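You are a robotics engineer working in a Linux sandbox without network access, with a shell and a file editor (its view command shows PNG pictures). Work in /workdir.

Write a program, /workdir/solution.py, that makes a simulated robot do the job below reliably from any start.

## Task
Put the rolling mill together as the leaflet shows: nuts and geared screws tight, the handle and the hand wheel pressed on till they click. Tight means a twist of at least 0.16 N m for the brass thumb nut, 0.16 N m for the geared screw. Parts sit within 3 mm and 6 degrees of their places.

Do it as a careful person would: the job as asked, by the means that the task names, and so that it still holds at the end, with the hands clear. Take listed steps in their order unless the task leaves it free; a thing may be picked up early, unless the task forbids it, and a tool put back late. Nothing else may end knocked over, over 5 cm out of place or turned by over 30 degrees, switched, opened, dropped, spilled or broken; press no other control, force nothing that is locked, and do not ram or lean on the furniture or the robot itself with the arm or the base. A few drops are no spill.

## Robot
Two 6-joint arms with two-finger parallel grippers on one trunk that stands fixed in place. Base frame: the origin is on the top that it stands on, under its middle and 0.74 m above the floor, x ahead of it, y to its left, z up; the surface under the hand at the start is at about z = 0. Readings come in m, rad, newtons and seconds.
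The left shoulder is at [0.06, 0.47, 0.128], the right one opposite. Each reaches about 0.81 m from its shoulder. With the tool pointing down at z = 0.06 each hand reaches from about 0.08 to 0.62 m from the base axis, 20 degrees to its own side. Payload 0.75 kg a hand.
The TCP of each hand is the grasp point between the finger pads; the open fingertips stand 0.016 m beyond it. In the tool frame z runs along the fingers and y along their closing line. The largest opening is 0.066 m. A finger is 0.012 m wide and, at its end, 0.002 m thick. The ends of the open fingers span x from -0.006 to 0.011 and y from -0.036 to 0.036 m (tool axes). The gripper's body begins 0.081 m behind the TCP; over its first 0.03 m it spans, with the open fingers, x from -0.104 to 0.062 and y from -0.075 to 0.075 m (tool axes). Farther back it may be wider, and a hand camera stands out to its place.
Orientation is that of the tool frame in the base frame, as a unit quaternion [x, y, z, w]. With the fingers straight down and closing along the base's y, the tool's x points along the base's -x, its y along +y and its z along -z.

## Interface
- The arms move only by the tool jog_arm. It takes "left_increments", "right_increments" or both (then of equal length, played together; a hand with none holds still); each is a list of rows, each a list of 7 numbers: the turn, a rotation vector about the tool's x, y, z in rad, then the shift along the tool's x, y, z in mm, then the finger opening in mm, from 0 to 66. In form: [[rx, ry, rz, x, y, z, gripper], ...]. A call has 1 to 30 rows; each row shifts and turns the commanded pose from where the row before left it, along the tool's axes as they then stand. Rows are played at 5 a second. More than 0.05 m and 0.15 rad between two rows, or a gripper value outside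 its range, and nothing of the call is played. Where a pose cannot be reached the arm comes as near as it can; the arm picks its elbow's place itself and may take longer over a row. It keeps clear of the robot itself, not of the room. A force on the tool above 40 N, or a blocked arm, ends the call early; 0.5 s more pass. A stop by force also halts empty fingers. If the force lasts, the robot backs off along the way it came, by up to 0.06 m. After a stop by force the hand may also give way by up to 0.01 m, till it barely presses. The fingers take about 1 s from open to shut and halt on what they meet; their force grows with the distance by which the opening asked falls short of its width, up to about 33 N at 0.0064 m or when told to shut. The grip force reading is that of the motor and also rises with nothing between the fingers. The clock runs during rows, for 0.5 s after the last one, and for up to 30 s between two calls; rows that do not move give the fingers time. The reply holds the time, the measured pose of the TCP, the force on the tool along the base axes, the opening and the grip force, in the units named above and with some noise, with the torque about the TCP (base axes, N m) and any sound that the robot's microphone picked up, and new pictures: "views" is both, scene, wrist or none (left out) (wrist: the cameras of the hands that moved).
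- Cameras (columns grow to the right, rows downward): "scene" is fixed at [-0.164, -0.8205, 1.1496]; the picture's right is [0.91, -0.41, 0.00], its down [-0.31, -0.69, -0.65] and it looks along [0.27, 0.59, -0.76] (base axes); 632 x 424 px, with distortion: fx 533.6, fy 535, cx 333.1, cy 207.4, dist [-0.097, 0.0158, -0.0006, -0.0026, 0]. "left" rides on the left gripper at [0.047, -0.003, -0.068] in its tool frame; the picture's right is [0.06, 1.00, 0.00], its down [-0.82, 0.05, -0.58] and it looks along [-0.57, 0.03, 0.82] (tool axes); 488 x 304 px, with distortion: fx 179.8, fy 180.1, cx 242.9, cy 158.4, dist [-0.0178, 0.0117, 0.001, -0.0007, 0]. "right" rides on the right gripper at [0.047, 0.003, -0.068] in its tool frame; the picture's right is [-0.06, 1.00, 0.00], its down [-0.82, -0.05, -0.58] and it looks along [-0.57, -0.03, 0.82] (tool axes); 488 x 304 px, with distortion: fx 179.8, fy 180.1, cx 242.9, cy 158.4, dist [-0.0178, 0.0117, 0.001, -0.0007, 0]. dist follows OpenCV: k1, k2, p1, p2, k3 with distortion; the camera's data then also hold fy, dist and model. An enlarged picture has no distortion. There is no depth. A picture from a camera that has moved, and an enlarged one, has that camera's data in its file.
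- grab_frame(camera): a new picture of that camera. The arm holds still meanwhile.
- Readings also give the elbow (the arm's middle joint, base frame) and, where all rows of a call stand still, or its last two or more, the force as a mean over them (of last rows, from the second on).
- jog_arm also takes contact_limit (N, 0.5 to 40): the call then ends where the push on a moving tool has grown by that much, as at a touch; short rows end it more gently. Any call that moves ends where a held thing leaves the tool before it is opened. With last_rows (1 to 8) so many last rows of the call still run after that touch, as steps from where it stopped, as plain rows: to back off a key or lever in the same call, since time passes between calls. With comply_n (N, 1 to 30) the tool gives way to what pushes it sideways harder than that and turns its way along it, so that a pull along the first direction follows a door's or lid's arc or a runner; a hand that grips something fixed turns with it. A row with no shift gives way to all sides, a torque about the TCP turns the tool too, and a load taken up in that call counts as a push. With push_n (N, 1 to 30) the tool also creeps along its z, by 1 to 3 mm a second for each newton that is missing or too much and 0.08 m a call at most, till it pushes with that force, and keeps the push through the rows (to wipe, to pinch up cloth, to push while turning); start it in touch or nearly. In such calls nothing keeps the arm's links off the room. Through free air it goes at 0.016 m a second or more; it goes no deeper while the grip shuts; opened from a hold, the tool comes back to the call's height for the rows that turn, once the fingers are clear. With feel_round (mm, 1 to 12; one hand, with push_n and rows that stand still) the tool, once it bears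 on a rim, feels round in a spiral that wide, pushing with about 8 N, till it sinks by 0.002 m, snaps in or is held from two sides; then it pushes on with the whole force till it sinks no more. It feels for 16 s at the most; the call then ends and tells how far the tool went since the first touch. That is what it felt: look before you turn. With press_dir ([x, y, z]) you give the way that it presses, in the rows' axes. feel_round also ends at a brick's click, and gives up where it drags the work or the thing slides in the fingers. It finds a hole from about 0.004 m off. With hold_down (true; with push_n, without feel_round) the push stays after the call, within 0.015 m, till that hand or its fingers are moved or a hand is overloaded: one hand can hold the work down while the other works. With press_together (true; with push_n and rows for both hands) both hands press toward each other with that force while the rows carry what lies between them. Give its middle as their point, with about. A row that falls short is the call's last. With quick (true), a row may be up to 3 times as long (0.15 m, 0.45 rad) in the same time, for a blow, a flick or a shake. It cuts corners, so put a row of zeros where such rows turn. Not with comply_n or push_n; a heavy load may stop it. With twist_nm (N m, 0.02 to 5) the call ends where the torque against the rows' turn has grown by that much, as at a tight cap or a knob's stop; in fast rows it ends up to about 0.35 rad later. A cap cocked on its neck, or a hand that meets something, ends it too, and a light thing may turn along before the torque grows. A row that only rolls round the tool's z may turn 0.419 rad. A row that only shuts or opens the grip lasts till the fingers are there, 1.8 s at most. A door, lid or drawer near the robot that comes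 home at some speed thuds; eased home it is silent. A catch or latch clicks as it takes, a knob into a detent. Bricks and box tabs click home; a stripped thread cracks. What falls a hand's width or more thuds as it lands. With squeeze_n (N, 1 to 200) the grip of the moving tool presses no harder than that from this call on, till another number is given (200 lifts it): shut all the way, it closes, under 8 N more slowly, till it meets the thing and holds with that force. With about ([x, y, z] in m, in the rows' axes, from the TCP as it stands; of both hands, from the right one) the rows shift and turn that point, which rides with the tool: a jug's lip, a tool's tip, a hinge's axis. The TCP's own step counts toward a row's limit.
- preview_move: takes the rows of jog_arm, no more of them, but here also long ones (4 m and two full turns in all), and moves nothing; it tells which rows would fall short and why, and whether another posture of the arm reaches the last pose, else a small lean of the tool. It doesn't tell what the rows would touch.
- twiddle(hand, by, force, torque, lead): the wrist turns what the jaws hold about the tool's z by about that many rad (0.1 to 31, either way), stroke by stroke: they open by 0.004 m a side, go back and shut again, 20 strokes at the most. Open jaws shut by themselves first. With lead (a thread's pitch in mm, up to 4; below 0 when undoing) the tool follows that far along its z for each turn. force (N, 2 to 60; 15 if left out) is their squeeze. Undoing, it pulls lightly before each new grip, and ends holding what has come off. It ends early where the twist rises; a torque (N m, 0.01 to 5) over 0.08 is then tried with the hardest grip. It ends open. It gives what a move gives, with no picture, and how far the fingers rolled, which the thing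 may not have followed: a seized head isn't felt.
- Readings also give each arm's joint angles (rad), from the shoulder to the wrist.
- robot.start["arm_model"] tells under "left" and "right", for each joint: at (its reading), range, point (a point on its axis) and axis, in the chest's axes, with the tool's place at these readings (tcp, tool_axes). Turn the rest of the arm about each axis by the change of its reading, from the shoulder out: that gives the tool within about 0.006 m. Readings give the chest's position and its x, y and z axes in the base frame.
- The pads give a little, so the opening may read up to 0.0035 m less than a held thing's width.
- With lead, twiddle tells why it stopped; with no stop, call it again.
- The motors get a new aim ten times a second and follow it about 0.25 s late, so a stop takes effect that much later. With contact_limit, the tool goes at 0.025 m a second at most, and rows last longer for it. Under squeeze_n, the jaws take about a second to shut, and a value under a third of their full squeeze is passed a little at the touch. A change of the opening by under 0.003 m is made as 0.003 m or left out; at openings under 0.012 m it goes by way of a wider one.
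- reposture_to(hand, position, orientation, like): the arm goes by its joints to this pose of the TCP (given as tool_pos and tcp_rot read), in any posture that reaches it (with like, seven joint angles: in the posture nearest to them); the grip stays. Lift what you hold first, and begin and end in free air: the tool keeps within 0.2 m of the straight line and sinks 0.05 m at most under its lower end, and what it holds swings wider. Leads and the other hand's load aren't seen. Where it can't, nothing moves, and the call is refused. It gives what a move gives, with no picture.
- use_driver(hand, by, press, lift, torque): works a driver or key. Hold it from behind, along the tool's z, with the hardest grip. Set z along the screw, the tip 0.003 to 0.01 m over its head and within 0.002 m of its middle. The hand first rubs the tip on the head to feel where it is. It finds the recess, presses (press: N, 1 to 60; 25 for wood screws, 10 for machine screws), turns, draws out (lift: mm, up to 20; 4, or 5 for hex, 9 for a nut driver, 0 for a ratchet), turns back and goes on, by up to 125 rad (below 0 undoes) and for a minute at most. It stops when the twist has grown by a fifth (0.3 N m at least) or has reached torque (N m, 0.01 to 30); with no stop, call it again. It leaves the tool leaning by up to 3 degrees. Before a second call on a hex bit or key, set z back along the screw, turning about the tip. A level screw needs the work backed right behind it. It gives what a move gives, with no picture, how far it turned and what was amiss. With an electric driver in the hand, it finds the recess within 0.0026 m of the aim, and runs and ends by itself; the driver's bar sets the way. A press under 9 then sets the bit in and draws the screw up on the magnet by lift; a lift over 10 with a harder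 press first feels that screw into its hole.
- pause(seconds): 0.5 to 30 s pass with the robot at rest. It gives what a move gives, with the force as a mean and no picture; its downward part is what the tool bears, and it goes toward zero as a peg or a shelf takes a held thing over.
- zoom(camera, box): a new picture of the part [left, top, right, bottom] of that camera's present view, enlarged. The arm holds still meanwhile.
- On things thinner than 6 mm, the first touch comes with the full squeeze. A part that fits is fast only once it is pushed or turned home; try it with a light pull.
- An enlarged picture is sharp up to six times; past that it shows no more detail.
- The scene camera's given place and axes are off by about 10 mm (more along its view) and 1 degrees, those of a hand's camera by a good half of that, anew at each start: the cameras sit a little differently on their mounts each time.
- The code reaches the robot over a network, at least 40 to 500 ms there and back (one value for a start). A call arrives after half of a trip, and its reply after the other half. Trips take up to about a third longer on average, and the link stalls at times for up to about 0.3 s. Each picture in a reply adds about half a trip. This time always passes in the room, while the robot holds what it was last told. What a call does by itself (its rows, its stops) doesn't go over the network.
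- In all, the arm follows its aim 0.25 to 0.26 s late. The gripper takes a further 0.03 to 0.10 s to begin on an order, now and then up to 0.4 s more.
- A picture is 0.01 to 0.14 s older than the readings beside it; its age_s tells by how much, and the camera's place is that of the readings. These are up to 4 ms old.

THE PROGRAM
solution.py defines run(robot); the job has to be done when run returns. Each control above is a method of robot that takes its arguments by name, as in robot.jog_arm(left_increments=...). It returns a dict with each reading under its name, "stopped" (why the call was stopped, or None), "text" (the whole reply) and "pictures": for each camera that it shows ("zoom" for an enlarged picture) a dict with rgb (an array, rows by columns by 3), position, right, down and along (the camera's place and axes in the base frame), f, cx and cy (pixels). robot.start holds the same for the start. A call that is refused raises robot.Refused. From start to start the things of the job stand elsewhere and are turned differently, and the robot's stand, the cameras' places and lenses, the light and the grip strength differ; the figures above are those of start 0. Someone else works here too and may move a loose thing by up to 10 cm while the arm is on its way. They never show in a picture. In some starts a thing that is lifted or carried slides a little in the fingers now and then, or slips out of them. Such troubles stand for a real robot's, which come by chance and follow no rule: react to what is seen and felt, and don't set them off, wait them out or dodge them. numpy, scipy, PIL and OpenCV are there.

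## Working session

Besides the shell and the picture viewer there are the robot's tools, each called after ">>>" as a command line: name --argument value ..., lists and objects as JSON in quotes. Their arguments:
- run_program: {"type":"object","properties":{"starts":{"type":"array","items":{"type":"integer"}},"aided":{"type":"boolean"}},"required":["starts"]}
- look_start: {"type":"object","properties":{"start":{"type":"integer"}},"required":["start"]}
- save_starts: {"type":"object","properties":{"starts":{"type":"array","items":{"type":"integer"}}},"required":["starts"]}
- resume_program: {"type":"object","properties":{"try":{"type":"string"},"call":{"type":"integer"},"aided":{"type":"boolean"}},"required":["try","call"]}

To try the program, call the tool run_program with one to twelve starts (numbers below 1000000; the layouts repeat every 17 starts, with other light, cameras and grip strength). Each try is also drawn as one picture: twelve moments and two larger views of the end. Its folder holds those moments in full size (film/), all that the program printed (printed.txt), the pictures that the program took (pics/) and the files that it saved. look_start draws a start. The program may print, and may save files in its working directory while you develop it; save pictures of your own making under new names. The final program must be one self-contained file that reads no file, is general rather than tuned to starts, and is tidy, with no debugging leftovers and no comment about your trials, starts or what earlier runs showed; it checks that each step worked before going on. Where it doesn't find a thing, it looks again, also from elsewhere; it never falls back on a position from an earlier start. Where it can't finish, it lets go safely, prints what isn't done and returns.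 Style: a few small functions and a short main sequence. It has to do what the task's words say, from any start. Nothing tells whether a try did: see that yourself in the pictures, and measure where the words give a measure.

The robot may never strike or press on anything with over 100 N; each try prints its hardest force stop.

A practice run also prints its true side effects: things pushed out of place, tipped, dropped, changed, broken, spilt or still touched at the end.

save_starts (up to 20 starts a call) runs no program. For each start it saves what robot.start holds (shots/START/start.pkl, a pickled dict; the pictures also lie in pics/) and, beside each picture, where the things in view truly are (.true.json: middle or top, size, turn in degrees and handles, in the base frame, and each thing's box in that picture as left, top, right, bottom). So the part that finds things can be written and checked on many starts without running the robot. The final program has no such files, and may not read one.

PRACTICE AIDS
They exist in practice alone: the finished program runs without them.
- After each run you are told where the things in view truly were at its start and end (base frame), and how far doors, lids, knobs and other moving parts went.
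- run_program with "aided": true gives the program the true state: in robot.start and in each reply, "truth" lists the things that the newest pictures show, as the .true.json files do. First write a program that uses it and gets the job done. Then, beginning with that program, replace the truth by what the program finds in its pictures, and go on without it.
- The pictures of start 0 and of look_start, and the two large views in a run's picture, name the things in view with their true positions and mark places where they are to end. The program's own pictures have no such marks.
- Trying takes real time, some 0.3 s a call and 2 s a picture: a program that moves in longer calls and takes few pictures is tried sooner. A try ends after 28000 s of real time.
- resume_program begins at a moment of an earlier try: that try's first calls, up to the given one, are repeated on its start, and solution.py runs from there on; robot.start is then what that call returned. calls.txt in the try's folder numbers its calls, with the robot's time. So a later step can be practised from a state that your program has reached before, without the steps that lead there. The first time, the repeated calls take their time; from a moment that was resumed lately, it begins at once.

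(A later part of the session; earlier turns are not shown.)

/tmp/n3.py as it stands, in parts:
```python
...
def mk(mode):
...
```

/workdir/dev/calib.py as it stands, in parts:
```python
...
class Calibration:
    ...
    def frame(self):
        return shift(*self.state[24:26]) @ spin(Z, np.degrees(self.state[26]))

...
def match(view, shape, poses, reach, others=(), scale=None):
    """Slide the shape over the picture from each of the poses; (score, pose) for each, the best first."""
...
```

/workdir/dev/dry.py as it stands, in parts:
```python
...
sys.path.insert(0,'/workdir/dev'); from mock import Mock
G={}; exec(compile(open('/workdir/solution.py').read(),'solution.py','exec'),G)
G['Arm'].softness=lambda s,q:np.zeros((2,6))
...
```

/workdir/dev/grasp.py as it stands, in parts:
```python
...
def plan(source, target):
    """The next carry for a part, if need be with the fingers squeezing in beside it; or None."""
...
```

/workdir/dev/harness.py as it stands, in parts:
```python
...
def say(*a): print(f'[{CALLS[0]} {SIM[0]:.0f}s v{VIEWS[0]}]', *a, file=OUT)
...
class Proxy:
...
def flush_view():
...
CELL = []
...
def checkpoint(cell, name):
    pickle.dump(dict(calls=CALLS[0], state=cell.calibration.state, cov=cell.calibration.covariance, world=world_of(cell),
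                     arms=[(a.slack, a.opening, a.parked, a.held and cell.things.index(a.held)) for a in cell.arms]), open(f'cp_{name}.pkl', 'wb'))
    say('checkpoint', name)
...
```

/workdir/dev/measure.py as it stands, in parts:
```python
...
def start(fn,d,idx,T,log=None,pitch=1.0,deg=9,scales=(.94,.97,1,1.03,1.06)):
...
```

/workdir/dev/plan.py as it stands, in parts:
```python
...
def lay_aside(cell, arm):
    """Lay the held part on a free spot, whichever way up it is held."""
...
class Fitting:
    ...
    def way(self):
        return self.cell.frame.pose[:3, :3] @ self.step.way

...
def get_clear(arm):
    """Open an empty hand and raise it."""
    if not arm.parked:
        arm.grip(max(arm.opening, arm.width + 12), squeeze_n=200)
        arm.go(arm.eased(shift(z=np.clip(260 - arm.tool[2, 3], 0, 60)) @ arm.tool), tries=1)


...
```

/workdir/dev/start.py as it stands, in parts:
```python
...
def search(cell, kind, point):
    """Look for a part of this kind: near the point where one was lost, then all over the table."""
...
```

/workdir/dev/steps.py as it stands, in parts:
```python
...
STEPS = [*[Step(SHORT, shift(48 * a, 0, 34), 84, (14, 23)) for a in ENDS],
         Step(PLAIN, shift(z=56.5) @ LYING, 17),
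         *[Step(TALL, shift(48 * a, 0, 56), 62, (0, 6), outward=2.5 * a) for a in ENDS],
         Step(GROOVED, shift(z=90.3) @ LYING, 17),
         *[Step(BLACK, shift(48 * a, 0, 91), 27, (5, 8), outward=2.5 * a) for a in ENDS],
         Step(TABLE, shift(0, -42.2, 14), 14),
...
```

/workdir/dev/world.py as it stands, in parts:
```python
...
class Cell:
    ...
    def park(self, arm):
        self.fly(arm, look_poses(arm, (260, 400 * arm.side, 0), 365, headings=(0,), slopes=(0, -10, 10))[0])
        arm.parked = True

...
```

```bash
cd /workdir/dev; export OMP_NUM_THREADS=1 OPENBLAS_NUM_THREADS=1; cat > main.py <<'E'


def wind_up(cell):
    """Lay down whatever is still held and take both hands out of the way."""
    for arm in sorted(cell.arms, key=lambda each: each.parked):
        with contextlib.suppress(Mishap):
            if arm.held:
                lay_aside(cell, arm)
        with contextlib.suppress(Mishap):
            get_clear(arm)
            cell.park(arm)


def run(robot):
    cell, steps = Cell(robot), list(STEPS)
    try:
        start_up(cell)
        while steps and install(cell, steps[0]):
            del steps[0]
    except Exception as trouble:
        say(traceback.format_exc()[-900:])
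        print('Stopped:', trouble)
    wind_up(cell)
    print('Not done: ' + ', '.join(step.kind.name for step in steps) if steps else 'The rolling mill is put together.')
E
cat > x7.py <<'E'
import traceback
_run, _install, _start_up, _Cell = run, install, start_up, Cell
def Cell(robot):
    CELL.append(_Cell(Proxy(robot))); return CELL[-1]
def start_up(cell):
    _start_up(cell); checkpoint(cell, 'start')
def install(cell, step):
    k, t0 = STEPS.index(step), time.process_time(); say('STEP', k)
    done = _install(cell, step)
    if not done: say('FAILED', k)
    checkpoint(cell, k); say('cpu', round(time.process_time() - t0, 1))
    return done
def run(robot):
    try:
        _run(robot); say('END', CELL[0].arms[0].bumps, CELL[0].arms[1].bumps)
    except Exception:
        say(traceback.format_exc()[-900:])
    flush_view()
E
cat > mk.sh <<'E'
#!/bin/bash
# mk.sh experiment.py -> solution.py with the harness
cd /workdir/dev; cat head.py geom.py kinem.py shape.py view.py parts.py kinds.py arm.py calib.py survey.py sight.py grasp.py world.py steps.py start.py plan.py main.py harness.py "$@" > ../solution.py
E
cat > final.py <<'E'
"""final.py [out]: the modules without their debugging lines."""
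import re, sys, ast
mods='head geom kinem shape view parts kinds arm calib survey sight grasp world steps start plan main'.split()
text=open('/workdir/dev/doc.py').read()+''.join(open(f'/workdir/dev/{m}.py').read() for m in mods)
text='\n'.join(l for l in text.split('\n') if not re.match(r'\s*say\(',l) and not l.endswith('#dbg'))
text=re.sub(r'\n{4,}','\n\n\n',text).rstrip()+'\n'
text=re.sub(r'\n+(# -{20,})',r'\n\n\n\1',text)
tree=ast.parse(text); assert not re.search(r'\b(say|dif)\(',text)
open(sys.argv[1] if len(sys.argv)>1 else '/workdir/solution.py','w').write(text)
names=[n.id for n in ast.walk(tree) if isinstance(n,ast.Name) and isinstance(n.ctx,ast.Load)]+[n.attr for n in ast.walk(tree) if isinstance(n,ast.Attribute) and isinstance(n.ctx,ast.Load)]
for n in ast.walk(tree):
    if isinstance(n,(ast.FunctionDef,ast.ClassDef)) and n.name not in names and not n.name.startswith('__'): print('unused',n.name)
    if isinstance(n,ast.FunctionDef):
        used={m.id for m in ast.walk(n) if isinstance(m,ast.Name) and isinstance(m.ctx,ast.Load)}
        for m in ast.walk(n):
            if isinstance(m,ast.Name) and isinstance(m.ctx,ast.Store) and m.id not in used and m.id!='_': print('unused var',n.name,m.id)
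        for a in n.args.args:
            if a.arg not in used and a.arg not in ('self',): print('unused arg',n.name,a.arg)
    if isinstance(n,ast.Attribute) and isinstance(n.ctx,ast.Store) and n.attr not in names: print('unused attr',n.attr)
for n in tree.body:
    if isinstance(n,ast.Assign):
        for m in ast.walk(n):
            if isinstance(m,ast.Name) and isinstance(m.ctx,ast.Store) and m.id not in names and m.id!='_': print('unused global',m.id)
print(len(text.split('\n')),'lines; longest',max(map(len,text.split('\n'))))
E
cat > doc.py <<'E'
"""Put the rolling mill together.

The arms' joint errors and the places of the hand cameras are calibrated on the fingers and on the mill's frame. The parts
are found by fitting edge models of them to pictures from above. For each step of the leaflet a part is then taken, measured
in the fingers, put into its seat and looked at there; nuts and screws are turned till the twist is felt, the handle and the
hand wheel are pressed till they click. Lengths are in millimetres."""

E
python final.py /tmp/final.py; ./mk.sh x7.py; python -c "import ast;ast.parse(open('/workdir/solution.py').read())"; (timeout 500 python dry.py 1 PLAN FAIL MISHAP Error END Trace > /tmp/dry.txt 2>&1; cat /tmp/dry.txt | tail -25)
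```

```text
unused arg press_wheel thing
unused run
2434 lines; longest 174
Not done: thumb nut, thumb nut, geared screw, geared screw, brass gear, handle, hand wheel
[72 0s v28] PLAN short bearing [399.  78.  11.] left 1.0 w 29.2 tilt 8 8 drop 14.0 direct 
[95 0s v37] PLAN short bearing [118. 153.  11.] left 0.5 w 29.2 tilt 8 8 drop 14.0 direct 
[116 0s v46] PLAN plain roller [376. 307.  32.] left 0.8 w 32 tilt 7 8 drop 0.0 direct 
[139 0s v55] PLAN tall bearing [438. 155.  17.] left 0.8 w 29.2 tilt 0 0 drop 0.0 direct 
[161 0s v64] PLAN tall bearing [273. 284.  26.] left 1.1 w 29.2 tilt 8 8 drop 0.0 direct 
[183 0s v73] PLAN grooved roller [439. 317.  32.] left 0.1 w 32 tilt 1 0 drop 0.0 direct 
[206 0s v82] PLAN pressure block [133.  49.   9.] left 1.4 w 29.2 tilt 8 8 drop 6.0 direct 
[229 0s v91] PLAN pressure block [320. 253.  18.] left 1.4 w 29.2 tilt 8 8 drop 6.0 direct 
[251 0s v100] PLAN feed table [ 499. -415.   33.] right 0.9 w 53.6 tilt 8 8 drop 0.0 direct 
[276 0s v109] PLAN gear guard [ 242. -356.   57.] right 0.0 w 44 tilt 0 0 drop 0.0 [125.  30.   0.] 
[290 0s v113] PLAN gear guard [125.  30.  48.] left 0.2 w 44 tilt 0 0 drop 0.0 direct 
[313 0s v122] PLAN bridge [ 425. -175.   29.] right 0.7 w 16.1 tilt 15 15 drop 0.0 direct 
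[333 0s v128] PLAN washer [ 274. -216.   18.] right 2.5 w 17.6 tilt 15 15 drop 5.0 direct 
[354 0s v135] PLAN washer [ 232. -215.   18.] right 1.5 w 17.6 tilt 0 0 drop 3.0 direct 
[374 0s v142] PLAN thumb nut [187. -15.   7.] left 0.7 w 21.6 tilt 0 0 drop 7.5 direct 
[1010 0s v161] FAILED 13
[1014 0s v161] END 0 0
```

```bash
cd /workdir; df -h . | tail -1; du -sh runs | tail -1; mkdir -p dev/old/v28; cp dev/*.py dev/old/v28/
```

```text
/dev/vda        252G  8.8G   73G  11% /
6.9G	runs
```

>>> run_program --starts '[51,58,66,54,57,59,60,62,65,52,53,55]'

```text
start 51: the program ran to its end; ended at 1987 s after 1000 calls; force stops 0; side effects: none; picture: runs/028_start51/film.png
truly, at the start (base frame, m): mill frame middle [0.279, 0.048, 0.073], turned -95.0 degrees; short bronze bearing middle [0.15, 0.169, 0.011], turned 75.0 degrees; tall bronze bearing middle [0.424, -0.039, 0.018], turned -80.0 degrees; black pressure block middle [0.142, 0.228, 0.009], turned -108.0 degrees; short bronze bearing middle [0.188, 0.521, 0.011], turned 25.0 degrees; tall bronze bearing middle [0.406, 0.106, 0.018], turned 41.0 degrees; black pressure block middle [0.522, 0.302, 0.009], turned 99.0 degrees; plain roller middle [0.383, 0.304, 0.032], turned -180.0 degrees; grooved roller middle [0.445, 0.317, 0.032], turned -180.0 degrees; gear guard middle [0.276, 0.413, 0.058], turned -90.0 degrees; feed table middle [0.374, -0.431, 0.033], turned -95.0 degrees; red bridge middle [0.432, -0.157, 0.03], turned -90.0 degrees; mill washer middle [0.281, -0.197, 0.018], turned -90.0 degrees; mill washer middle [0.239, -0.197, 0.018], turned -90.0 degrees; brass gear middle [0.142, -0.237, 0.015], turned 160.0 degrees; brass thumb nut middle [0.276, -0.239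, 0.016], turned -83.0 degrees
truly, at the end (base frame, m): mill frame middle [0.279, 0.048, 0.073], turned -95.0 degrees; tall bronze bearing middle [0.275, 0.0, 0.074], turned -95.0 degrees; short bronze bearing middle [0.275, 0.001, 0.045], turned 85.0 degrees; tall bronze bearing middle [0.283, 0.097, 0.074], turned 85.0 degrees; black pressure block middle [0.275, 0.0, 0.1], turned 85.0 degrees; plain roller middle [0.278, 0.043, 0.057], turned 175.0 degrees; grooved roller middle [0.28, 0.054, 0.09], turned 175.0 degrees; gear guard middle [0.286, 0.122, 0.063], turned -95.0 degrees; feed table middle [0.238, 0.052, 0.047], turned -95.0 degrees; red bridge middle [0.279, 0.048, 0.139], turned -94.0 degrees; brass gear middle [0.279, 0.048, 0.165], turned 147.0 degrees; geared screw middle [0.276, 0.0, 0.136], turned 45.0 degrees; brass thumb nut middle [0.257, 0.098, 0.137], turned 23.0 degrees; geared screw middle [0.283, 0.096, 0.136], turned 122.0 degrees; black tee handle middle [0.279, 0.048, 0.183], turned 85.0 degrees; hand wheel middle [0.272, -0.031, 0.057], turned -5.0 degrees
The rolling mill is put together.

start 58: the program ran to its end; ended at 1899 s after 944 calls; force stops 0; side effects: none; picture: runs/028_start58/film.png
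truly, at the start (base frame, m): mill frame middle [0.304, 0.04, 0.073], turned -90.0 degrees; short bronze bearing middle [0.52, 0.322, 0.011], turned 150.0 degrees; tall bronze bearing middle [0.168, -0.023, 0.018], turned 37.0 degrees; black pressure block middle [0.221, 0.317, 0.018], turned -5.0 degrees; short bronze bearing middle [0.109, 0.132, 0.011], turned -130.0 degrees; tall bronze bearing middle [0.452, 0.103, 0.018], turned 3.0 degrees; black pressure block middle [0.283, 0.532, 0.009], turned -10.0 degrees; plain roller middle [0.381, 0.29, 0.032], turned 180.0 degrees; grooved roller middle [0.443, 0.302, 0.032], turned 180.0 degrees; gear guard middle [0.275, 0.4, 0.058], turned -90.0 degrees; feed table middle [0.412, -0.44, 0.033], turned -172.0 degrees; red bridge middle [0.429, -0.175, 0.03], turned -90.0 degrees; mill washer middle [0.278, -0.215, 0.018], turned -90.0 degrees; mill washer middle [0.236, -0.215, 0.018], turned -90.0 degrees; brass gear middle [0.253, -0.403, 0.015], turned 86.0 degrees; brass thumb nut middle [0.092, -0.225, 0.007], turned -140.0 degrees
truly, at the end (base frame, m): mill frame middle [0.303, 0.041, 0.073], turned -90.0 degrees; short bronze bearing middle [0.303, -0.008, 0.045], turned 90.0 degrees; tall bronze bearing middle [0.303, -0.008, 0.074], turned -90.0 degrees; tall bronze bearing middle [0.304, 0.089, 0.074], turned 90.0 degrees; black pressure block middle [0.303, -0.008, 0.1], turned -91.0 degrees; plain roller middle [0.303, 0.035, 0.057], turned 179.0 degrees; grooved roller middle [0.304, 0.048, 0.09], turned 180.0 degrees; gear guard middle [0.303, 0.116, 0.063], turned -90.0 degrees; feed table middle [0.262, 0.041, 0.047], turned 90.0 degrees; red bridge middle [0.303, 0.04, 0.139], turned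 -90.0 degrees; mill washer middle [0.278, 0.089, 0.129], turned -51.0 degrees; brass gear middle [0.303, 0.04, 0.165], turned 121.0 degrees; geared screw middle [0.303, -0.008, 0.136], turned 124.0 degrees; brass thumb nut middle [0.278, 0.089, 0.137], turned 18.0 degrees; geared screw middle [0.303, 0.088, 0.136], turned 132.0 degrees; black tee handle middle [0.303, 0.04, 0.183], turned 91.0 degrees
The rolling mill is put together.

start 66: the program ran to its end; ended at 1208 s after 561 calls; force stops 0; side effects: none; picture: runs/028_start66/film.png
truly, at the start (base frame, m): mill frame middle [0.278, 0.029, 0.073], turned -94.0 degrees; short bronze bearing middle [0.207, 0.517, 0.011], turned -73.0 degrees; tall bronze bearing middle [0.397, 0.174, 0.023], turned -5.0 degrees; black pressure block middle [0.324, 0.276, 0.018], turned -42.0 degrees; short bronze bearing middle [0.141, -0.049, 0.011], turned -157.0 degrees; tall bronze bearing middle [0.455, 0.081, 0.018], turned 32.0 degrees; black pressure block middle [0.13, 0.211, 0.009], turned -134.0 degrees; plain roller middle [0.383, 0.304, 0.032], turned -180.0 degrees; grooved roller middle [0.445, 0.317, 0.032], turned -180.0 degrees; gear guard middle [0.276, 0.413, 0.058], turned -90.0 degrees; feed table middle [0.047, -0.176, 0.033], turned 32.0 degrees; red bridge middle [0.446, -0.171, 0.03], turned -90.0 degrees; mill washer middle [0.295, -0.21, 0.018], turned -90.0 degrees; mill washer middle [0.253, -0.21, 0.018], turned -90.0 degrees; brass gear middle [0.424, -0.404, 0.015], turned 90.0 degrees; brass thumb nut middle [0.123, -0.119, 0.007], turned -32.0 degrees
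truly, at the end (base frame, m): mill frame middle [0.278, 0.029, 0.073], turned -94.0 degrees; short bronze bearing middle [0.274, -0.019, 0.045], turned -94.0 degrees; tall bronze bearing middle [0.282, 0.077, 0.074], turned 86.0 degrees; black pressure block middle [0.282, 0.077, 0.1], turned -94.0 degrees; tall bronze bearing middle [0.275, -0.02, 0.074], turned 85.0 degrees; black pressure block middle [0.275, -0.019, 0.1], turned -93.0 degrees; plain roller middle [0.277, 0.024, 0.057], turned 176.0 degrees; gear guard middle [0.284, 0.103, 0.063], turned -94.0 degrees; feed table middle [0.237, 0.032, 0.047], turned 86.0 degrees; red bridge middle [0.278, 0.028, 0.139], turned -94.0 degrees; mill washer middle [0.295, -0.21, 0.018], turned -90.0 degrees; mill washer middle [0.253, -0.21, 0.018], turned -90.0 degrees; brass gear middle [0.424, -0.404, 0.015], turned 90.0 degrees; brass thumb nut middle [0.123, -0.119, 0.007], turned -32.0 degrees; geared screw middle [0.239, -0.116, 0.035], turned -9.0 degrees; brass thumb nut middle [0.441, -0.019, 0.007], turned -152.0 degrees
Not done: bridge, washer, washer, thumb nut, thumb nut, geared screw, geared screw, brass gear, handle, hand wheel

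start 54: the program ran to its end; ended at 1391 s after 668 calls; force stops 0; side effects: none; picture: runs/028_start54/film.png
truly, at the start (base frame, m): mill frame middle [0.304, 0.04, 0.073], turned -90.0 degrees; short bronze bearing middle [0.143, 0.056, 0.011], turned -2.0 degrees; tall bronze bearing middle [0.603, 0.382, 0.018], turned -173.0 degrees; black pressure block middle [0.199, 0.338, 0.015], turned -84.0 degrees; short bronze bearing middle [0.168, -0.026, 0.011], turned -30.0 degrees; tall bronze bearing middle [0.39, 0.464, 0.015], turned -85.0 degrees; black pressure block middle [0.47, 0.032, 0.009], turned 51.0 degrees; plain roller middle [0.377, 0.285, 0.032], turned 180.0 degrees; grooved roller middle [0.439, 0.297, 0.032], turned 180.0 degrees; gear guard middle [0.271, 0.395, 0.058], turned -90.0 degrees; feed table middle [0.421, -0.289, 0.042], turned 83.0 degrees; red bridge middle [0.429, -0.175, 0.03], turned -90.0 degrees; mill washer middle [0.278, -0.215, 0.018], turned -90.0 degrees; mill washer middle [0.236, -0.215, 0.018], turned -90.0 degrees; brass gear middle [0.243, -0.141, 0.024], turned -46.0 degrees; brass thumb nut middle [0.133, -0.36, 0.007], turned -71.0 degrees
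truly, at the end (base frame, m): mill frame middle [0.304, 0.04, 0.073], turned -90.0 degrees; tall bronze bearing middle [0.305, -0.008, 0.074], turned 90.0 degrees; black pressure block middle [0.304, -0.008, 0.1], turned 90.0 degrees; short bronze bearing middle [0.303, -0.008, 0.045], turned -90.0 degrees; tall bronze bearing middle [0.304, 0.088, 0.074], turned 90.0 degrees; black pressure block middle [0.304, 0.088, 0.1], turned 90.0 degrees; plain roller middle [0.304, 0.034, 0.057], turned -180.0 degrees; grooved roller middle [0.304, 0.047, 0.09], turned -179.0 degrees; gear guard middle [0.305, 0.114, 0.063], turned -90.0 degrees; feed table middle [0.262, 0.04, 0.047], turned -90.0 degrees; red bridge middle [0.303, 0.041, 0.139], turned -90.0 degrees; mill washer middle [0.278, -0.215, 0.018], turned -90.0 degrees; mill washer middle [0.236, -0.215, 0.018], turned -90.0 degrees; brass gear middle [0.243, -0.141, 0.024], turned -46.0 degrees; brass thumb nut middle [0.133, -0.36, 0.007], turned -71.0 degrees; geared screw middle [0.386, -0.404, 0.026], turned -13.0 degrees
Not done: bridge, washer, washer, thumb nut, thumb nut, geared screw, geared screw, brass gear, handle, hand wheel

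start 57: the program ran to its end; ended at 1419 s after 628 calls; force stops 0; side effects: none; picture: runs/028_start57/film.png
truly, at the start (base frame, m): mill frame middle [0.295, 0.039, 0.073], turned -64.0 degrees; short bronze bearing middle [0.324, 0.526, 0.011], turned 91.0 degrees; tall bronze bearing middle [0.399, 0.462, 0.023], turned -39.0 degrees; black pressure block middle [0.034, 0.139, 0.009], turned 157.0 degrees; short bronze bearing middle [0.192, 0.488, 0.011], turned -158.0 degrees; tall bronze bearing middle [0.296, 0.272, 0.027], turned 120.0 degrees; black pressure block middle [0.537, 0.33, 0.009], turned 87.0 degrees; plain roller middle [0.383, 0.304, 0.032], turned -180.0 degrees; grooved roller middle [0.445, 0.317, 0.032], turned -180.0 degrees; gear guard middle [0.276, 0.413, 0.058], turned -90.0 degrees; feed table middle [0.335, -0.421, 0.033], turned -170.0 degrees; red bridge middle [0.429, -0.175, 0.03], turned -90.0 degrees; mill washer middle [0.278, -0.215, 0.018], turned -90.0 degrees; mill washer middle [0.236, -0.215, 0.018], turned -90.0 degrees; brass gear middle [0.141, -0.334, 0.015], turned 125.0 degrees; brass thumb nut middle [0.444, 0.104, 0.007], turned 68.0 degrees
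truly, at the end (base frame, m): mill frame middle [0.295, 0.039, 0.073], turned -64.0 degrees; short bronze bearing middle [0.316, -0.005, 0.045], turned 115.0 degrees; tall bronze bearing middle [0.317, -0.005, 0.074], turned -64.0 degrees; tall bronze bearing middle [0.274, 0.082, 0.074], turned -64.0 degrees; black pressure block middle [0.316, -0.005, 0.1], turned 116.0 degrees; plain roller middle [0.298, 0.034, 0.057], turned -154.0 degrees; grooved roller middle [0.292, 0.046, 0.09], turned -154.0 degrees; gear guard middle [0.263, 0.106, 0.063], turned -65.0 degrees; feed table middle [0.257, 0.02, 0.047], turned 116.0 degrees; red bridge middle [0.296, 0.038, 0.139], turned -64.0 degrees; mill washer middle [0.278, -0.215, 0.018], turned -90.0 degrees; mill washer middle [0.236, -0.215, 0.018], turned -90.0 degrees; brass gear middle [0.141, -0.334, 0.015], turned 125.0 degrees; brass thumb nut middle [0.444, 0.104, 0.007], turned 68.0 degrees; geared screw middle [0.512, -0.241, 0.026], turned 82.0 degrees; brass thumb nut middle [0.441, -0.006, 0.007], turned 55.0 degrees
Not done: bridge, washer, washer, thumb nut, thumb nut, geared screw, geared screw, brass gear, handle, hand wheel

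start 59: the program ran to its end; ended at 1135 s after 588 calls; force stops 0; side effects: none; picture: runs/028_start59/film.png
truly, at the start (base frame, m): mill frame middle [0.3, 0.004, 0.073], turned -88.0 degrees; short bronze bearing middle [0.27, 0.144, 0.02], turned -57.0 degrees; tall bronze bearing middle [0.461, 0.127, 0.027], turned 91.0 degrees; black pressure block middle [0.129, 0.173, 0.009], turned 84.0 degrees; short bronze bearing middle [0.167, 0.344, 0.011], turned -170.0 degrees; tall bronze bearing middle [0.521, 0.304, 0.018], turned 62.0 degrees; black pressure block middle [0.273, 0.272, 0.018], turned 16.0 degrees; plain roller middle [0.383, 0.253, 0.032], turned 180.0 degrees; grooved roller middle [0.445, 0.266, 0.032], turned 180.0 degrees; gear guard middle [0.276, 0.363, 0.058], turned -90.0 degrees; feed table middle [0.121, -0.334, 0.033], turned -141.0 degrees; red bridge middle [0.542, -0.309, 0.021], turned 113.0 degrees; mill washer middle [0.278, -0.265, 0.018], turned -90.0 degrees; mill washer middle [0.236, -0.265, 0.018], turned -90.0 degrees; brass gear middle [0.45, -0.123, 0.02], turned -125.0 degrees; brass thumb nut middle [0.396, -0.362, 0.016], turned -112.0 degrees
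truly, at the end (base frame, m): mill frame middle [0.3, 0.004, 0.073], turned -88.0 degrees; short bronze bearing middle [0.298, 0.052, 0.045], turned -88.0 degrees; tall bronze bearing middle [0.298, 0.052, 0.074], turned 92.0 degrees; short bronze bearing middle [0.301, -0.045, 0.045], turned 92.0 degrees; tall bronze bearing middle [0.302, -0.045, 0.074], turned 92.0 degrees; black pressure block middle [0.302, -0.045, 0.1], turned -88.0 degrees; plain roller middle [0.3, -0.004, 0.057], turned -178.0 degrees; grooved roller middle [0.3, 0.009, 0.09], turned -178.0 degrees; gear guard middle [0.297, 0.078, 0.063], turned -88.0 degrees; feed table middle [0.258, 0.002, 0.047], turned -88.0 degrees; red bridge middle [0.3, 0.004, 0.139], turned 93.0 degrees; mill washer middle [0.278, -0.265, 0.018], turned -90.0 degrees; mill washer middle [0.236, -0.265, 0.018], turned -90.0 degrees; brass gear middle [0.45, -0.123, 0.02], turned -125.0 degrees; brass thumb nut middle [0.396, -0.362, 0.016], turned -112.0 degrees; geared screw middle [0.445, -0.055, 0.026], turned 89.0 degrees
Not done: bridge, washer, washer, thumb nut, thumb nut, geared screw, geared screw, brass gear, handle, hand wheel

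start 60: the program ran to its end; ended at 1626 s after 921 calls; force stops 0; side effects: none; picture: runs/028_start60/film.png
truly, at the start (base frame, m): mill frame middle [0.311, 0.046, 0.073], turned -90.0 degrees; short bronze bearing middle [0.193, -0.018, 0.011], turned 145.0 degrees; tall bronze bearing middle [0.425, 0.429, 0.027], turned 73.0 degrees; black pressure block middle [0.412, 0.075, 0.009], turned 130.0 degrees; short bronze bearing middle [0.205, 0.125, 0.011], turned 173.0 degrees; tall bronze bearing middle [0.422, 0.0, 0.018], turned 84.0 degrees; black pressure block middle [0.277, 0.529, 0.009], turned -3.0 degrees; plain roller middle [0.383, 0.304, 0.032], turned -180.0 degrees; grooved roller middle [0.445, 0.317, 0.032], turned -180.0 degrees; gear guard middle [0.276, 0.413, 0.058], turned -90.0 degrees; feed table middle [0.575, -0.252, 0.033], turned -31.0 degrees; red bridge middle [0.429, -0.175, 0.03], turned -90.0 degrees; mill washer middle [0.278, -0.215, 0.018], turned -90.0 degrees; mill washer middle [0.236, -0.215, 0.018], turned -90.0 degrees; brass gear middle [0.521, -0.325, 0.015], turned 177.0 degrees; brass thumb nut middle [0.412, -0.054, 0.007], turned -43.0 degrees
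truly, at the end (base frame, m): mill frame middle [0.311, 0.046, 0.073], turned -90.0 degrees; short bronze bearing middle [0.311, -0.002, 0.045], turned 90.0 degrees; tall bronze bearing middle [0.311, -0.002, 0.074], turned 89.0 degrees; black pressure block middle [0.311, 0.095, 0.1], turned 90.0 degrees; tall bronze bearing middle [0.312, 0.095, 0.074], turned 90.0 degrees; black pressure block middle [0.311, -0.002, 0.1], turned -90.0 degrees; plain roller middle [0.311, 0.041, 0.057], turned 179.0 degrees; grooved roller middle [0.312, 0.053, 0.09], turned 180.0 degrees; gear guard middle [0.311, 0.121, 0.063], turned -90.0 degrees; feed table middle [0.269, 0.047, 0.047], turned -90.0 degrees; red bridge middle [0.312, 0.046, 0.139], turned -90.0 degrees; brass gear middle [0.312, 0.046, 0.165], turned -143.0 degrees; brass thumb nut middle [0.285, 0.095, 0.137], turned -47.0 degrees; geared screw middle [0.312, 0.094, 0.136], turned 50.0 degrees; brass thumb nut middle [0.337, -0.002, 0.137], turned 100.0 degrees; geared screw middle [0.312, -0.002, 0.136], turned -140.0 degrees
The rolling mill is put together.

start 62: the program ran to its end; ended at 1303 s after 671 calls; force stops 0; side effects: none; picture: runs/028_start62/film.png
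truly, at the start (base frame, m): mill frame middle [0.293, 0.056, 0.073], turned -91.0 degrees; short bronze bearing middle [0.301, 0.272, 0.02], turned 96.0 degrees; tall bronze bearing middle [0.184, 0.398, 0.023], turned 67.0 degrees; black pressure block middle [0.248, 0.347, 0.018], turned -178.0 degrees; short bronze bearing middle [0.191, 0.205, 0.016], turned -146.0 degrees; tall bronze bearing middle [0.588, 0.294, 0.018], turned 100.0 degrees; black pressure block middle [0.397, 0.479, 0.014], turned 37.0 degrees; plain roller middle [0.378, 0.316, 0.032], turned -178.0 degrees; grooved roller middle [0.439, 0.331, 0.032], turned -178.0 degrees; gear guard middle [0.268, 0.423, 0.058], turned -88.0 degrees; feed table middle [0.457, -0.245, 0.042], turned 18.0 degrees; red bridge middle [0.435, 0.043, 0.021], turned -120.0 degrees; mill washer middle [0.278, -0.215, 0.018], turned -90.0 degrees; mill washer middle [0.236, -0.215, 0.018], turned -90.0 degrees; brass gear middle [0.369, -0.296, 0.024], turned -73.0 degrees; brass thumb nut middle [0.172, 0.017, 0.007], turned 130.0 degrees
truly, at the end (base frame, m): mill frame middle [0.293, 0.056, 0.073], turned -91.0 degrees; short bronze bearing middle [0.292, 0.008, 0.045], turned 89.0 degrees; tall bronze bearing middle [0.294, 0.105, 0.074], turned 89.0 degrees; black pressure block middle [0.294, 0.105, 0.1], turned -91.0 degrees; short bronze bearing middle [0.294, 0.105, 0.045], turned 89.0 degrees; tall bronze bearing middle [0.292, 0.008, 0.074], turned 89.0 degrees; black pressure block middle [0.292, 0.008, 0.1], turned 89.0 degrees; plain roller middle [0.293, 0.051, 0.057], turned 179.0 degrees; grooved roller middle [0.293, 0.064, 0.09], turned 179.0 degrees; gear guard middle [0.294,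 0.131, 0.063], turned -91.0 degrees; feed table middle [0.252, 0.057, 0.047], turned 89.0 degrees; red bridge middle [0.294, 0.056, 0.139], turned -91.0 degrees; mill washer middle [0.278, -0.215, 0.018], turned -90.0 degrees; mill washer middle [0.236, -0.215, 0.018], turned -90.0 degrees; brass gear middle [0.369, -0.296, 0.024], turned -73.0 degrees; brass thumb nut middle [0.172, 0.017, 0.007], turned 130.0 degrees
Not done: bridge, washer, washer, thumb nut, thumb nut, geared screw, geared screw, brass gear, handle, hand wheel

start 65: the program ran to its end; ended at 1291 s after 579 calls; force stops 0; side effects: none; picture: runs/028_start65/film.png
truly, at the start (base frame, m): mill frame middle [0.304, 0.04, 0.073], turned -90.0 degrees; short bronze bearing middle [0.097, 0.267, 0.011], turned 103.0 degrees; tall bronze bearing middle [0.438, 0.424, 0.027], turned 66.0 degrees; black pressure block middle [0.472, 0.19, 0.018], turned 11.0 degrees; short bronze bearing middle [0.416, 0.054, 0.011], turned 75.0 degrees; tall bronze bearing middle [0.154, 0.192, 0.018], turned 127.0 degrees; black pressure block middle [0.191, 0.112, 0.009], turned -60.0 degrees; plain roller middle [0.399, 0.303, 0.032], turned 178.0 degrees; grooved roller middle [0.461, 0.315, 0.032], turned 178.0 degrees; gear guard middle [0.295, 0.416, 0.058], turned -92.0 degrees; feed table middle [0.567, -0.25, 0.033], turned -95.0 degrees; red bridge middle [0.429, -0.175, 0.03], turned -90.0 degrees; mill washer middle [0.278, -0.215, 0.018], turned -90.0 degrees; mill washer middle [0.236, -0.215, 0.018], turned -90.0 degrees; brass gear middle [0.141, -0.201, 0.015], turned 96.0 degrees; brass thumb nut middle [0.181, 0.006, 0.007], turned 53.0 degrees
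truly, at the end (base frame, m): mill frame middle [0.304, 0.04, 0.073], turned -90.0 degrees; short bronze bearing middle [0.304, -0.008, 0.045], turned -90.0 degrees; tall bronze bearing middle [0.305, -0.008, 0.074], turned 90.0 degrees; black pressure block middle [0.304, -0.008, 0.1], turned 90.0 degrees; short bronze bearing middle [0.304, 0.088, 0.045], turned -90.0 degrees; plain roller middle [0.304, 0.033, 0.057], turned 180.0 degrees; grooved roller middle [0.305, 0.047, 0.09], turned 180.0 degrees; gear guard middle [0.304, 0.115, 0.063], turned -90.0 degrees; feed table middle [0.262, 0.041, 0.047], turned -90.0 degrees; red bridge middle [0.304, 0.04, 0.139], turned -90.0 degrees; mill washer middle [0.278, -0.215, 0.018], turned -90.0 degrees; mill washer middle [0.236, -0.215, 0.018], turned -90.0 degrees; brass gear middle [0.141, -0.201, 0.015], turned 96.0 degrees; brass thumb nut middle [0.181, 0.006, 0.007], turned 53.0 degrees; geared screw middle [0.428, -0.29, 0.035], turned -148.0 degrees; brass thumb nut middle [0.396, -0.045, 0.007], turned -82.0 degrees
Not done: bridge, washer, washer, thumb nut, thumb nut, geared screw, geared screw, brass gear, handle, hand wheel

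start 52: the program ran to its end; ended at 1255 s after 559 calls; force stops 0; side effects: none; picture: runs/028_start52/film.png
truly, at the start (base frame, m): mill frame middle [0.303, 0.03, 0.073], turned -89.0 degrees; short bronze bearing middle [0.403, 0.079, 0.011], turned -36.0 degrees; tall bronze bearing middle [0.441, 0.156, 0.018], turned -98.0 degrees; black pressure block middle [0.323, 0.254, 0.018], turned 6.0 degrees; short bronze bearing middle [0.122, 0.152, 0.011], turned -12.0 degrees; tall bronze bearing middle [0.277, 0.284, 0.027], turned -13.0 degrees; black pressure block middle [0.135, 0.049, 0.009], turned 132.0 degrees; plain roller middle [0.379, 0.308, 0.032], turned 177.0 degrees; grooved roller middle [0.441, 0.319, 0.032], turned 177.0 degrees; gear guard middle [0.277, 0.423, 0.058], turned -93.0 degrees; feed table middle [0.503, -0.417, 0.033], turned 72.0 degrees; red bridge middle [0.429, -0.175, 0.03], turned -90.0 degrees; mill washer middle [0.278, -0.215, 0.018], turned -90.0 degrees; mill washer middle [0.236, -0.215, 0.018], turned -90.0 degrees; brass gear middle [0.281, -0.411, 0.015], turned -88.0 degrees; brass thumb nut middle [0.191, -0.014, 0.007], turned 31.0 degrees
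truly, at the end (base frame, m): mill frame middle [0.303, 0.03, 0.073], turned -89.0 degrees; short bronze bearing middle [0.302, 0.078, 0.045], turned -88.0 degrees; tall bronze bearing middle [0.301, 0.078, 0.074], turned -89.0 degrees; black pressure block middle [0.304, -0.019, 0.1], turned 91.0 degrees; short bronze bearing middle [0.304, -0.018, 0.045], turned 91.0 degrees; tall bronze bearing middle [0.303, -0.018, 0.074], turned 91.0 degrees; plain roller middle [0.303, 0.023, 0.057], turned -179.0 degrees; grooved roller middle [0.303, 0.038, 0.09], turned -179.0 degrees; gear guard middle [0.301, 0.104, 0.063], turned -89.0 degrees; feed table middle [0.26, 0.028, 0.047], turned -89.0 degrees; red bridge middle [0.303, 0.03, 0.139], turned -88.0 degrees; mill washer middle [0.278, -0.215, 0.018], turned -90.0 degrees; mill washer middle [0.236, -0.215, 0.018], turned -90.0 degrees; brass gear middle [0.281, -0.411, 0.015], turned -88.0 degrees; brass thumb nut middle [0.191, -0.014, 0.007], turned 31.0 degrees; geared screw middle [0.177, -0.092, 0.026], turned 88.0 degrees
Not done: bridge, washer, washer, thumb nut, thumb nut, geared screw, geared screw, brass gear, handle, hand wheel

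start 53: the program ran to its end; ended at 1306 s after 586 calls; force stops 0; side effects: none; picture: runs/028_start53/film.png
truly, at the start (base frame, m): mill frame middle [0.291, 0.032, 0.073], turned -89.0 degrees; short bronze bearing middle [0.151, 0.048, 0.011], turned -105.0 degrees; tall bronze bearing middle [0.16, 0.169, 0.018], turned -37.0 degrees; black pressure block middle [0.376, 0.521, 0.009], turned -8.0 degrees; short bronze bearing middle [0.533, 0.325, 0.011], turned -140.0 degrees; tall bronze bearing middle [0.403, -0.01, 0.018], turned 78.0 degrees; black pressure block middle [0.419, 0.116, 0.009], turned -140.0 degrees; plain roller middle [0.386, 0.318, 0.032], turned -178.0 degrees; grooved roller middle [0.448, 0.333, 0.032], turned -178.0 degrees; gear guard middle [0.277, 0.424, 0.058], turned -88.0 degrees; feed table middle [0.555, -0.349, 0.033], turned 37.0 degrees; red bridge middle [0.42, -0.165, 0.03], turned -88.0 degrees; mill washer middle [0.27, -0.21, 0.018], turned -88.0 degrees; mill washer middle [0.228, -0.211, 0.018], turned -88.0 degrees; brass gear middle [0.191, -0.406, 0.015], turned -95.0 degrees; brass thumb nut middle [0.444, 0.05, 0.007], turned -102.0 degrees
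truly, at the end (base frame, m): mill frame middle [0.291, 0.032, 0.073], turned -89.0 degrees; tall bronze bearing middle [0.292, -0.017, 0.074], turned 91.0 degrees; black pressure block middle [0.292, -0.017, 0.1], turned -89.0 degrees; short bronze bearing middle [0.291, -0.017, 0.045], turned -89.0 degrees; tall bronze bearing middle [0.29, 0.08, 0.074], turned 91.0 degrees; black pressure block middle [0.29, 0.08, 0.1], turned -89.0 degrees; plain roller middle [0.291, 0.024, 0.057], turned -179.0 degrees; grooved roller middle [0.291, 0.037, 0.09], turned -179.0 degrees; gear guard middle [0.289, 0.106, 0.063], turned -89.0 degrees; feed table middle [0.249, 0.03, 0.047], turned -89.0 degrees; red bridge middle [0.291, 0.032, 0.139], turned -89.0 degrees; mill washer middle [0.27, -0.21, 0.018], turned -88.0 degrees; mill washer middle [0.228, -0.211, 0.018], turned -88.0 degrees; brass gear middle [0.191, -0.406, 0.015], turned -95.0 degrees; brass thumb nut middle [0.444, 0.05, 0.007], turned -102.0 degrees; geared screw middle [0.185, -0.017, 0.026], turned 179.0 degrees
Not done: bridge, washer, washer, thumb nut, thumb nut, geared screw, geared screw, brass gear, handle, hand wheel

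start 55: the program ran to its end; ended at 2307 s after 1116 calls; force stops 0; side effects: none; picture: runs/028_start55/film.png
truly, at the start (base frame, m): mill frame middle [0.318, -0.011, 0.073], turned -87.0 degrees; short bronze bearing middle [0.189, 0.006, 0.011], turned 175.0 degrees; black pressure block middle [0.461, 0.074, 0.009], turned -126.0 degrees; short bronze bearing middle [0.438, -0.02, 0.011], turned -103.0 degrees; tall bronze bearing middle [0.106, 0.028, 0.018], turned 87.0 degrees; black pressure block middle [0.202, 0.48, 0.009], turned 161.0 degrees; plain roller middle [0.383, 0.254, 0.032], turned -180.0 degrees; grooved roller middle [0.445, 0.267, 0.032], turned -180.0 degrees; gear guard middle [0.276, 0.363, 0.058], turned -90.0 degrees; feed table middle [0.578, -0.306, 0.033], turned 28.0 degrees; red bridge middle [0.429, -0.225, 0.03], turned -90.0 degrees; mill washer middle [0.278, -0.265, 0.018], turned -90.0 degrees; brass gear middle [0.12, -0.233, 0.015], turned 7.0 degrees; brass thumb nut middle [0.426, -0.099, 0.007], turned 145.0 degrees; geared screw middle [0.246, -0.458, 0.026], turned 105.0 degrees; brass thumb nut middle [0.406, -0.499, 0.007], turned -135.0 degrees
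truly, at the end (base frame, m): mill frame middle [0.318, -0.011, 0.073], turned -87.0 degrees; tall bronze bearing middle [0.321, -0.059, 0.074], turned 93.0 degrees; black pressure block middle [0.316, 0.038, 0.1], turned -87.0 degrees; short bronze bearing middle [0.322, -0.059, 0.045], turned -87.0 degrees; black pressure block middle [0.322, -0.059, 0.1], turned 94.0 degrees; plain roller middle [0.319, -0.018, 0.057], turned -177.0 degrees; grooved roller middle [0.318, -0.004, 0.09], turned -177.0 degrees; gear guard middle [0.314, 0.063, 0.063], turned -86.0 degrees; feed table middle [0.277, -0.013, 0.047], turned -87.0 degrees; red bridge middle [0.318, -0.01, 0.139], turned -87.0 degrees; mill washer middle [0.289, 0.036, 0.129], turned -56.0 degrees; brass gear middle [0.317, -0.01, 0.165], turned -19.0 degrees; brass thumb nut middle [0.289, 0.036, 0.137], turned 130.0 degrees; geared screw middle [0.321, -0.058, 0.136], turned 169.0 degrees; geared screw middle [0.315, 0.038, 0.136], turned 124.0 degrees; black tee handle middle [0.317, -0.01, 0.183], turned 93.0 degrees
Not done: handle, hand wheel
```

```bash
cd /workdir/dev; awk '/STEP 10/{f=1} f' ../runs/028_start66/out.txt | cut -c1-220 | head -60
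```

```text
[325 668s v129] STEP 10
[325 668s v129] PLAN bridge [ 447. -173.   30.] right 0.5 w 16.1 tilt 8 7 drop 0.0 direct 
[328 681s v130]   identify bridge ('bridge', 0.98, array([ 0.07, -0.03, -0.52]), 0)
[331 686s v131]   at part 0.99 [-0.3 -0.2  1.5  0.1 -0.  -0.2] [0.8 0.3 1.6]
[332 688s v131]   gripped 15.3 of 16.1 force 32.4
[334 691s v132]   in hand 0.93 15.3 [ 0.5 -0.2  1.1 -0.4 -0.3  0. ]
[337 698s v133]   look True mill 0.66 [0. 0. 0. 0. 0. 0.] load 0.96 [-0.   0.  -0.1  0.   0.   0. ] [-0.9  -1.08 40.39]
[338 701s v133]   near [ 0.2  -0.24 32.06] 0.2
[339 704s v133]   sink [ 0.17 -0.17 20.04] to 21 [ 5.   9.1 -0.8]
[340 706s v133]   sink [-0.49  0.02  1.15] to -1.5 [2.8 7.1 0. ]
[345 712s v135]   wide look [0.27, 0.26, 0.19, 0.3, 0.21, 0.3] [-115.1   91.3   -0.4   -0.     0.1    7.6]
[351 722s v139]   wide look [0.19, 0.41, 0.23, 0.47, 0.3, 0.26] [-2.3  2.9  0.5 -0.   0.1  0.1]
[357 731s v143]   wide look [0.41, 0.43, 0.39, 0.24, 0.35, 0.44] [-2.1  2.9  0.4  0.   0.  -0.1]
[360 737s v145] MISHAP the bridge is not in the mill [263. -60. 261.]
[367 753s v147] odd bridge [([279.0, -64.0, 67.0], 0.55, 91), ([249.0, 74.0, 58.0], 0.46, 104), ([369.0, -122.0, 34.0], 0.38, 106), ([296.0, -101.0, 44.0], 0.36, 123), ([313.0, 13.0, 50.0], 0.36, 122)]
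[367 753s v147] search 0 []
[372 797s v149] odd bridge [([300.0, -143.0, 29.0], 0.61, 141), ([245.0, -95.0, 72.0], 0.55, 87), ([261.0, -46.0, 64.0], 0.46, 92), ([325.0, -116.0, 27.0], 0.45, 161), ([362.0, -149.0, 24.0], 0.4, 147)]
[372 797s v149] search 1 []
[433 923s v179] odd bridge [([309.0, 63.0, 18.0], 0.5, 152), ([301.0, 56.0, 35.0], 0.37, 9), ([308.0, 45.0, 57.0], 0.26, 116), ([254.0, 69.0, 55.0], 0.18, 120), ([302.0, 33.0, 66.0], 0.18, 104)]
[433 923s v179] survey 1 [('hand wheel', [274.0, -319.0, 37.0], np.float64(0.84), 89), ('geared screw', [360.0, -220.0, 37.0], np.float64(0.82), 1), ('washer', [294.0, -214.0, 18.0], np.float64(1.0), 0), ('washer', [252.
[495 1047s v209] odd bridge [([251.0, 58.0, 22.0], 0.38, 150), ([254.0, 67.0, 55.0], 0.29, 119), ([240.0, 65.0, 71.0], 0.14, 61), ([239.0, 65.0, 26.0], 0.0, 150), ([239.0, 61.0, 21.0], 0.0, 165)]
[495 1047s v209] survey 2 [('hand wheel', [274.0, -319.0, 37.0], np.float64(0.8), 91), ('geared screw', [361.0, -220.0, 38.0], np.float64(0.77), 1), ('washer', [296.0, -213.0, 18.0], np.float64(1.0), 0), ('washer', [253.
[557 1171s v239] odd bridge [([253.0, 71.0, 56.0], 0.28, 118), ([308.0, 52.0, 20.0], 0.26, 5), ([258.0, 67.0, 37.0], 0.29, 17), ([261.0, 57.0, 22.0], 0.19, 151), ([300.0, -19.0, 35.0], 0.14, 17)]
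[557 1171s v239] survey 3 [('geared screw', [360.0, -221.0, 37.0], np.float64(0.83), 1), ('hand wheel', [274.0, -319.0, 37.0], np.float64(0.82), 90), ('washer', [253.0, -213.0, 18.0], np.float64(0.99), 0), ('washer', [29
[557 1171s v239] none known
[557 1171s v239] FAILED 10
[557 1171s v239] checkpoint 10
[557 1171s v239] cpu 277.9
[561 1208s v239] END 0 0
```

```bash
cd /workdir/dev; for n in 51 58 60 55 54 57 59 62 65 52 53; do echo "== $n"; awk '/STEP 10/{f=1} /STEP 11/{f=0} f' ../runs/028_start$n/out.txt | grep -aE "wide|inspect|MISHAP|FAILED" | cut -c1-160 | head -8; done
```

```text
== 51
[431 921s v159]   wide look [0.25, 0.19, 0.23, 0.24, 0.26, 0.24] [-55.3  69.    0.2  -0.    0.1   3.1]
[437 930s v163]   inspect 0.96 [0.41 0.22 0.32] [ 0.1 -0.   0.5]
== 58
[359 764s v136]   wide look [0.24, 0.25, 0.23, 0.3, 0.21, 0.27] [-39.1  31.2   0.6  -0.1   0.1  -5.6]
[365 773s v140]   inspect 0.93 [ 0.49 -0.57  0.19] [-0.1 -0.1  0. ]
== 60
[347 642s v135]   wide look [0.25, 0.27, 0.24, 0.26, 0.24, 0.27] [-64.3  26.8  -0.3   0.    0.   -1.8]
[353 649s v139]   inspect 0.9 [0.47 0.01 0.4 ] [0.2 0.1 0.1]
== 55
[386 822s v146]   wide look [0.29, 0.25, 0.26, 0.31, 0.41, 0.27] [ 2.1 -1.4 -0.5 -0.2  0.  -2. ]
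[390 829s v149]   wide look [0.28, 0.29, 0.37, 0.25, 0.31, 0.29] [ 0.9  0.2 -0.6 -0.2  0.   0.1]
[394 834s v152]   wide look [0.26, 0.28, 0.36, 0.3, 0.26, 0.32] [ 2.6 -5.4 -0.5 -0.2  0.   0.1]
[400 844s v156]   inspect 0.94 [ 0.64 -1.11  0.9 ] [-0.2 -0.1 -0.1]
== 54
[444 912s v162]   wide look [0.28, 0.3, 0.21, 0.21, 0.23, 0.34] [-12.4  32.9   0.7   0.1   0.1   0.4]
[450 920s v166]   wide look [0.47, 0.29, 0.38, 0.24, 0.25, 0.3] [ 1.1  1.6 -0.3  0.   0.1 -1.1]
[454 925s v169]   wide look [0.31, 0.34, 0.24, 0.49, 0.37, 0.32] [ 1.8 -1.9 -0.4  0.   0.1  1. ]
[460 933s v173]   wide look [0.34, 0.32, 0.21, 0.29, 0.26, 0.3] [ -0.5 -31.7  -0.   -0.    0.1  -0.2]
[463 937s v175] MISHAP the bridge is not in the mill [290. -48. 263.]
[664 1354s v270] FAILED 10
== 57
[406 893s v152]   wide look [0.3, 0.37, 0.34, 0.36, 0.23, 0.27] [-0.8 -0.4  0.4  0.3 -0.   4.1]
[412 903s v156]   wide look [0.33, 0.33, 0.41, 0.29, 0.47, 0.29] [ 0.7 -0.4  0.1 -0.1 -0.2 -0.9]
[418 912s v160]   wide look [0.39, 0.3, 0.5, 0.47, 0.32, 0.22] [ 0.   1.2  0.3 -0.1 -0.2 -0.3]
[421 918s v162] MISHAP the bridge is not in the mill [277. -62. 262.]
[624 1382s v258] FAILED 10
== 59
[371 687s v141]   wide look [0.34, 0.25, 0.21, 0.24, 0.25, 0.22] [ 24.5 126.6  -1.5  -0.4  -0.2 -19.5]
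[377 696s v145]   wide look [0.38, 0.31, 0.33, 0.44, 0.27, 0.27] [ 0.5  0.7  0.2 -0.1  0.1 -0.6]
[383 704s v149]   wide look [0.41, 0.17, 0.24, 0.34, 0.19, 0.34] [-3.3  2.3 -0.3  0.   0.1 -0.1]
[387 708s v152]   wide look [0.39, 0.42, 0.33, 0.46, 0.36, 0.33] [ 0.7 -0.5 -0.3  0.   0.1  0.2]
[390 712s v154] MISHAP the bridge is not in the mill [236. -47. 251.]
[584 1098s v247] FAILED 10
== 62
[440 843s v173]   wide look [0.39, 0.3, 0.45, 0.29, 0.42, 0.32] [-0.4  1.3 -0.9  0.  -0.2 -0.2]
[444 849s v176]   wide look [0.33, 0.23, 0.18, 0.34, 0.25, 0.3] [  2.8 -23.4  -0.9  -0.   -0.2   3.5]
[450 858s v180]   wide look [0.21, 0.24, 0.28, 0.29, 0.23, 0.2] [70.8 39.3 -0.3 -0.   0.1  2.2]
[454 863s v183]   wide look [0.3, 0.26, 0.39, 0.32, 0.26, 0.29] [ 0.9 -0.7 -0.1 -0.   0.1 -0.7]
[460 872s v187]   wide look [0.28, 0.19, 0.19, 0.24, 0.23, 0.27] [ 91.  127.5  -0.1  -0.    0.1 -13.7]
[464 876s v190]   wide look [0.31, 0.34, 0.34, 0.19, 0.32, 0.23] [  0.1 -23.8   0.1  -0.    0.1   0.3]
[467 881s v192] MISHAP the bridge is not in the mill [269.  80. 280.]
[667 1266s v287] FAILED 10
== 65
[347 739s v135]   wide look [0.24, 0.19, 0.23, 0.28, 0.28, 0.25] [-3.7 -1.9  0.   0.  -0.   0.7]
[351 744s v138]   wide look [0.33, 0.39, 0.25, 0.27, 0.3, 0.32] [-7.3 -2.1 -0.   0.  -0.   0.7]
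[357 754s v142]   wide look [0.27, 0.28, 0.24, 0.24, 0.28, 0.28] [-121.3   12.9   -0.4    0.1   -0.    -8.4]
[361 759s v145]   wide look [0.3, 0.33, 0.27, 0.28, 0.25, 0.27] [-13.8  -1.3  -0.4   0.1  -0.    1.2]
[367 768s v149]   wide look [0.31, 0.29, 0.21, 0.3, 0.24, 0.25] [-36.8 -28.5  -0.5   0.1   0.   -4.5]
[371 774s v152]   wide look [0.32, 0.36, 0.31, 0.3, 0.27, 0.23] [-5.5 -0.7 -0.5  0.1 -0.   1.5]
[374 780s v154] MISHAP the bridge is not in the mill [232. -17. 272.]
[575 1253s v249] FAILED 10
== 52
[340 729s v135]   wide look [0.33, 0.26, 0.3, 0.22, 0.25, 0.3] [27.6 74.8 -0.1  0.1  0.1 -0.7]
[346 738s v139]   wide look [0.28, 0.31, 0.21, 0.24, 0.21, 0.18] [ 0.6  6.2  0.3 -0.1  0.1  6. ]
[352 748s v143]   wide look [0.26, 0.24, 0.22, 0.44, 0.38, 0.23] [ 0.1  0.7  0.  -0.   0.   0.2]
[355 754s v145] MISHAP the bridge is not in the mill [285. -62. 263.]
[555 1217s v240] FAILED 10
== 53
[358 766s v138]   wide look [0.24, 0.19, 0.23, 0.25, 0.27, 0.21] [-137.9   76.4    0.5    0.1    0.1   -3.2]
[362 772s v141]   wide look [0.34, 0.33, 0.26, 0.25, 0.33, 0.3] [ 4.2 -8.5  0.2  0.1  0.1  8.1]
[368 782s v145]   wide look [0.21, 0.18, 0.21, 0.23, 0.22, 0.2] [-114.7  -41.3   -0.4    0.    -0.1   -6.1]
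[372 787s v148]   wide look [0.32, 0.28, 0.37, 0.33, 0.31, 0.36] [  3.4 -10.2  -0.2   0.   -0.1   8.1]
[378 797s v152]   wide look [0.19, 0.22, 0.27, 0.24, 0.28, 0.28] [-103.1  -13.9   -0.6    0.1   -0.1   -1.7]
[381 802s v154] MISHAP the bridge is not in the mill [270. -53. 259.]
[582 1268s v249] FAILED 10
```

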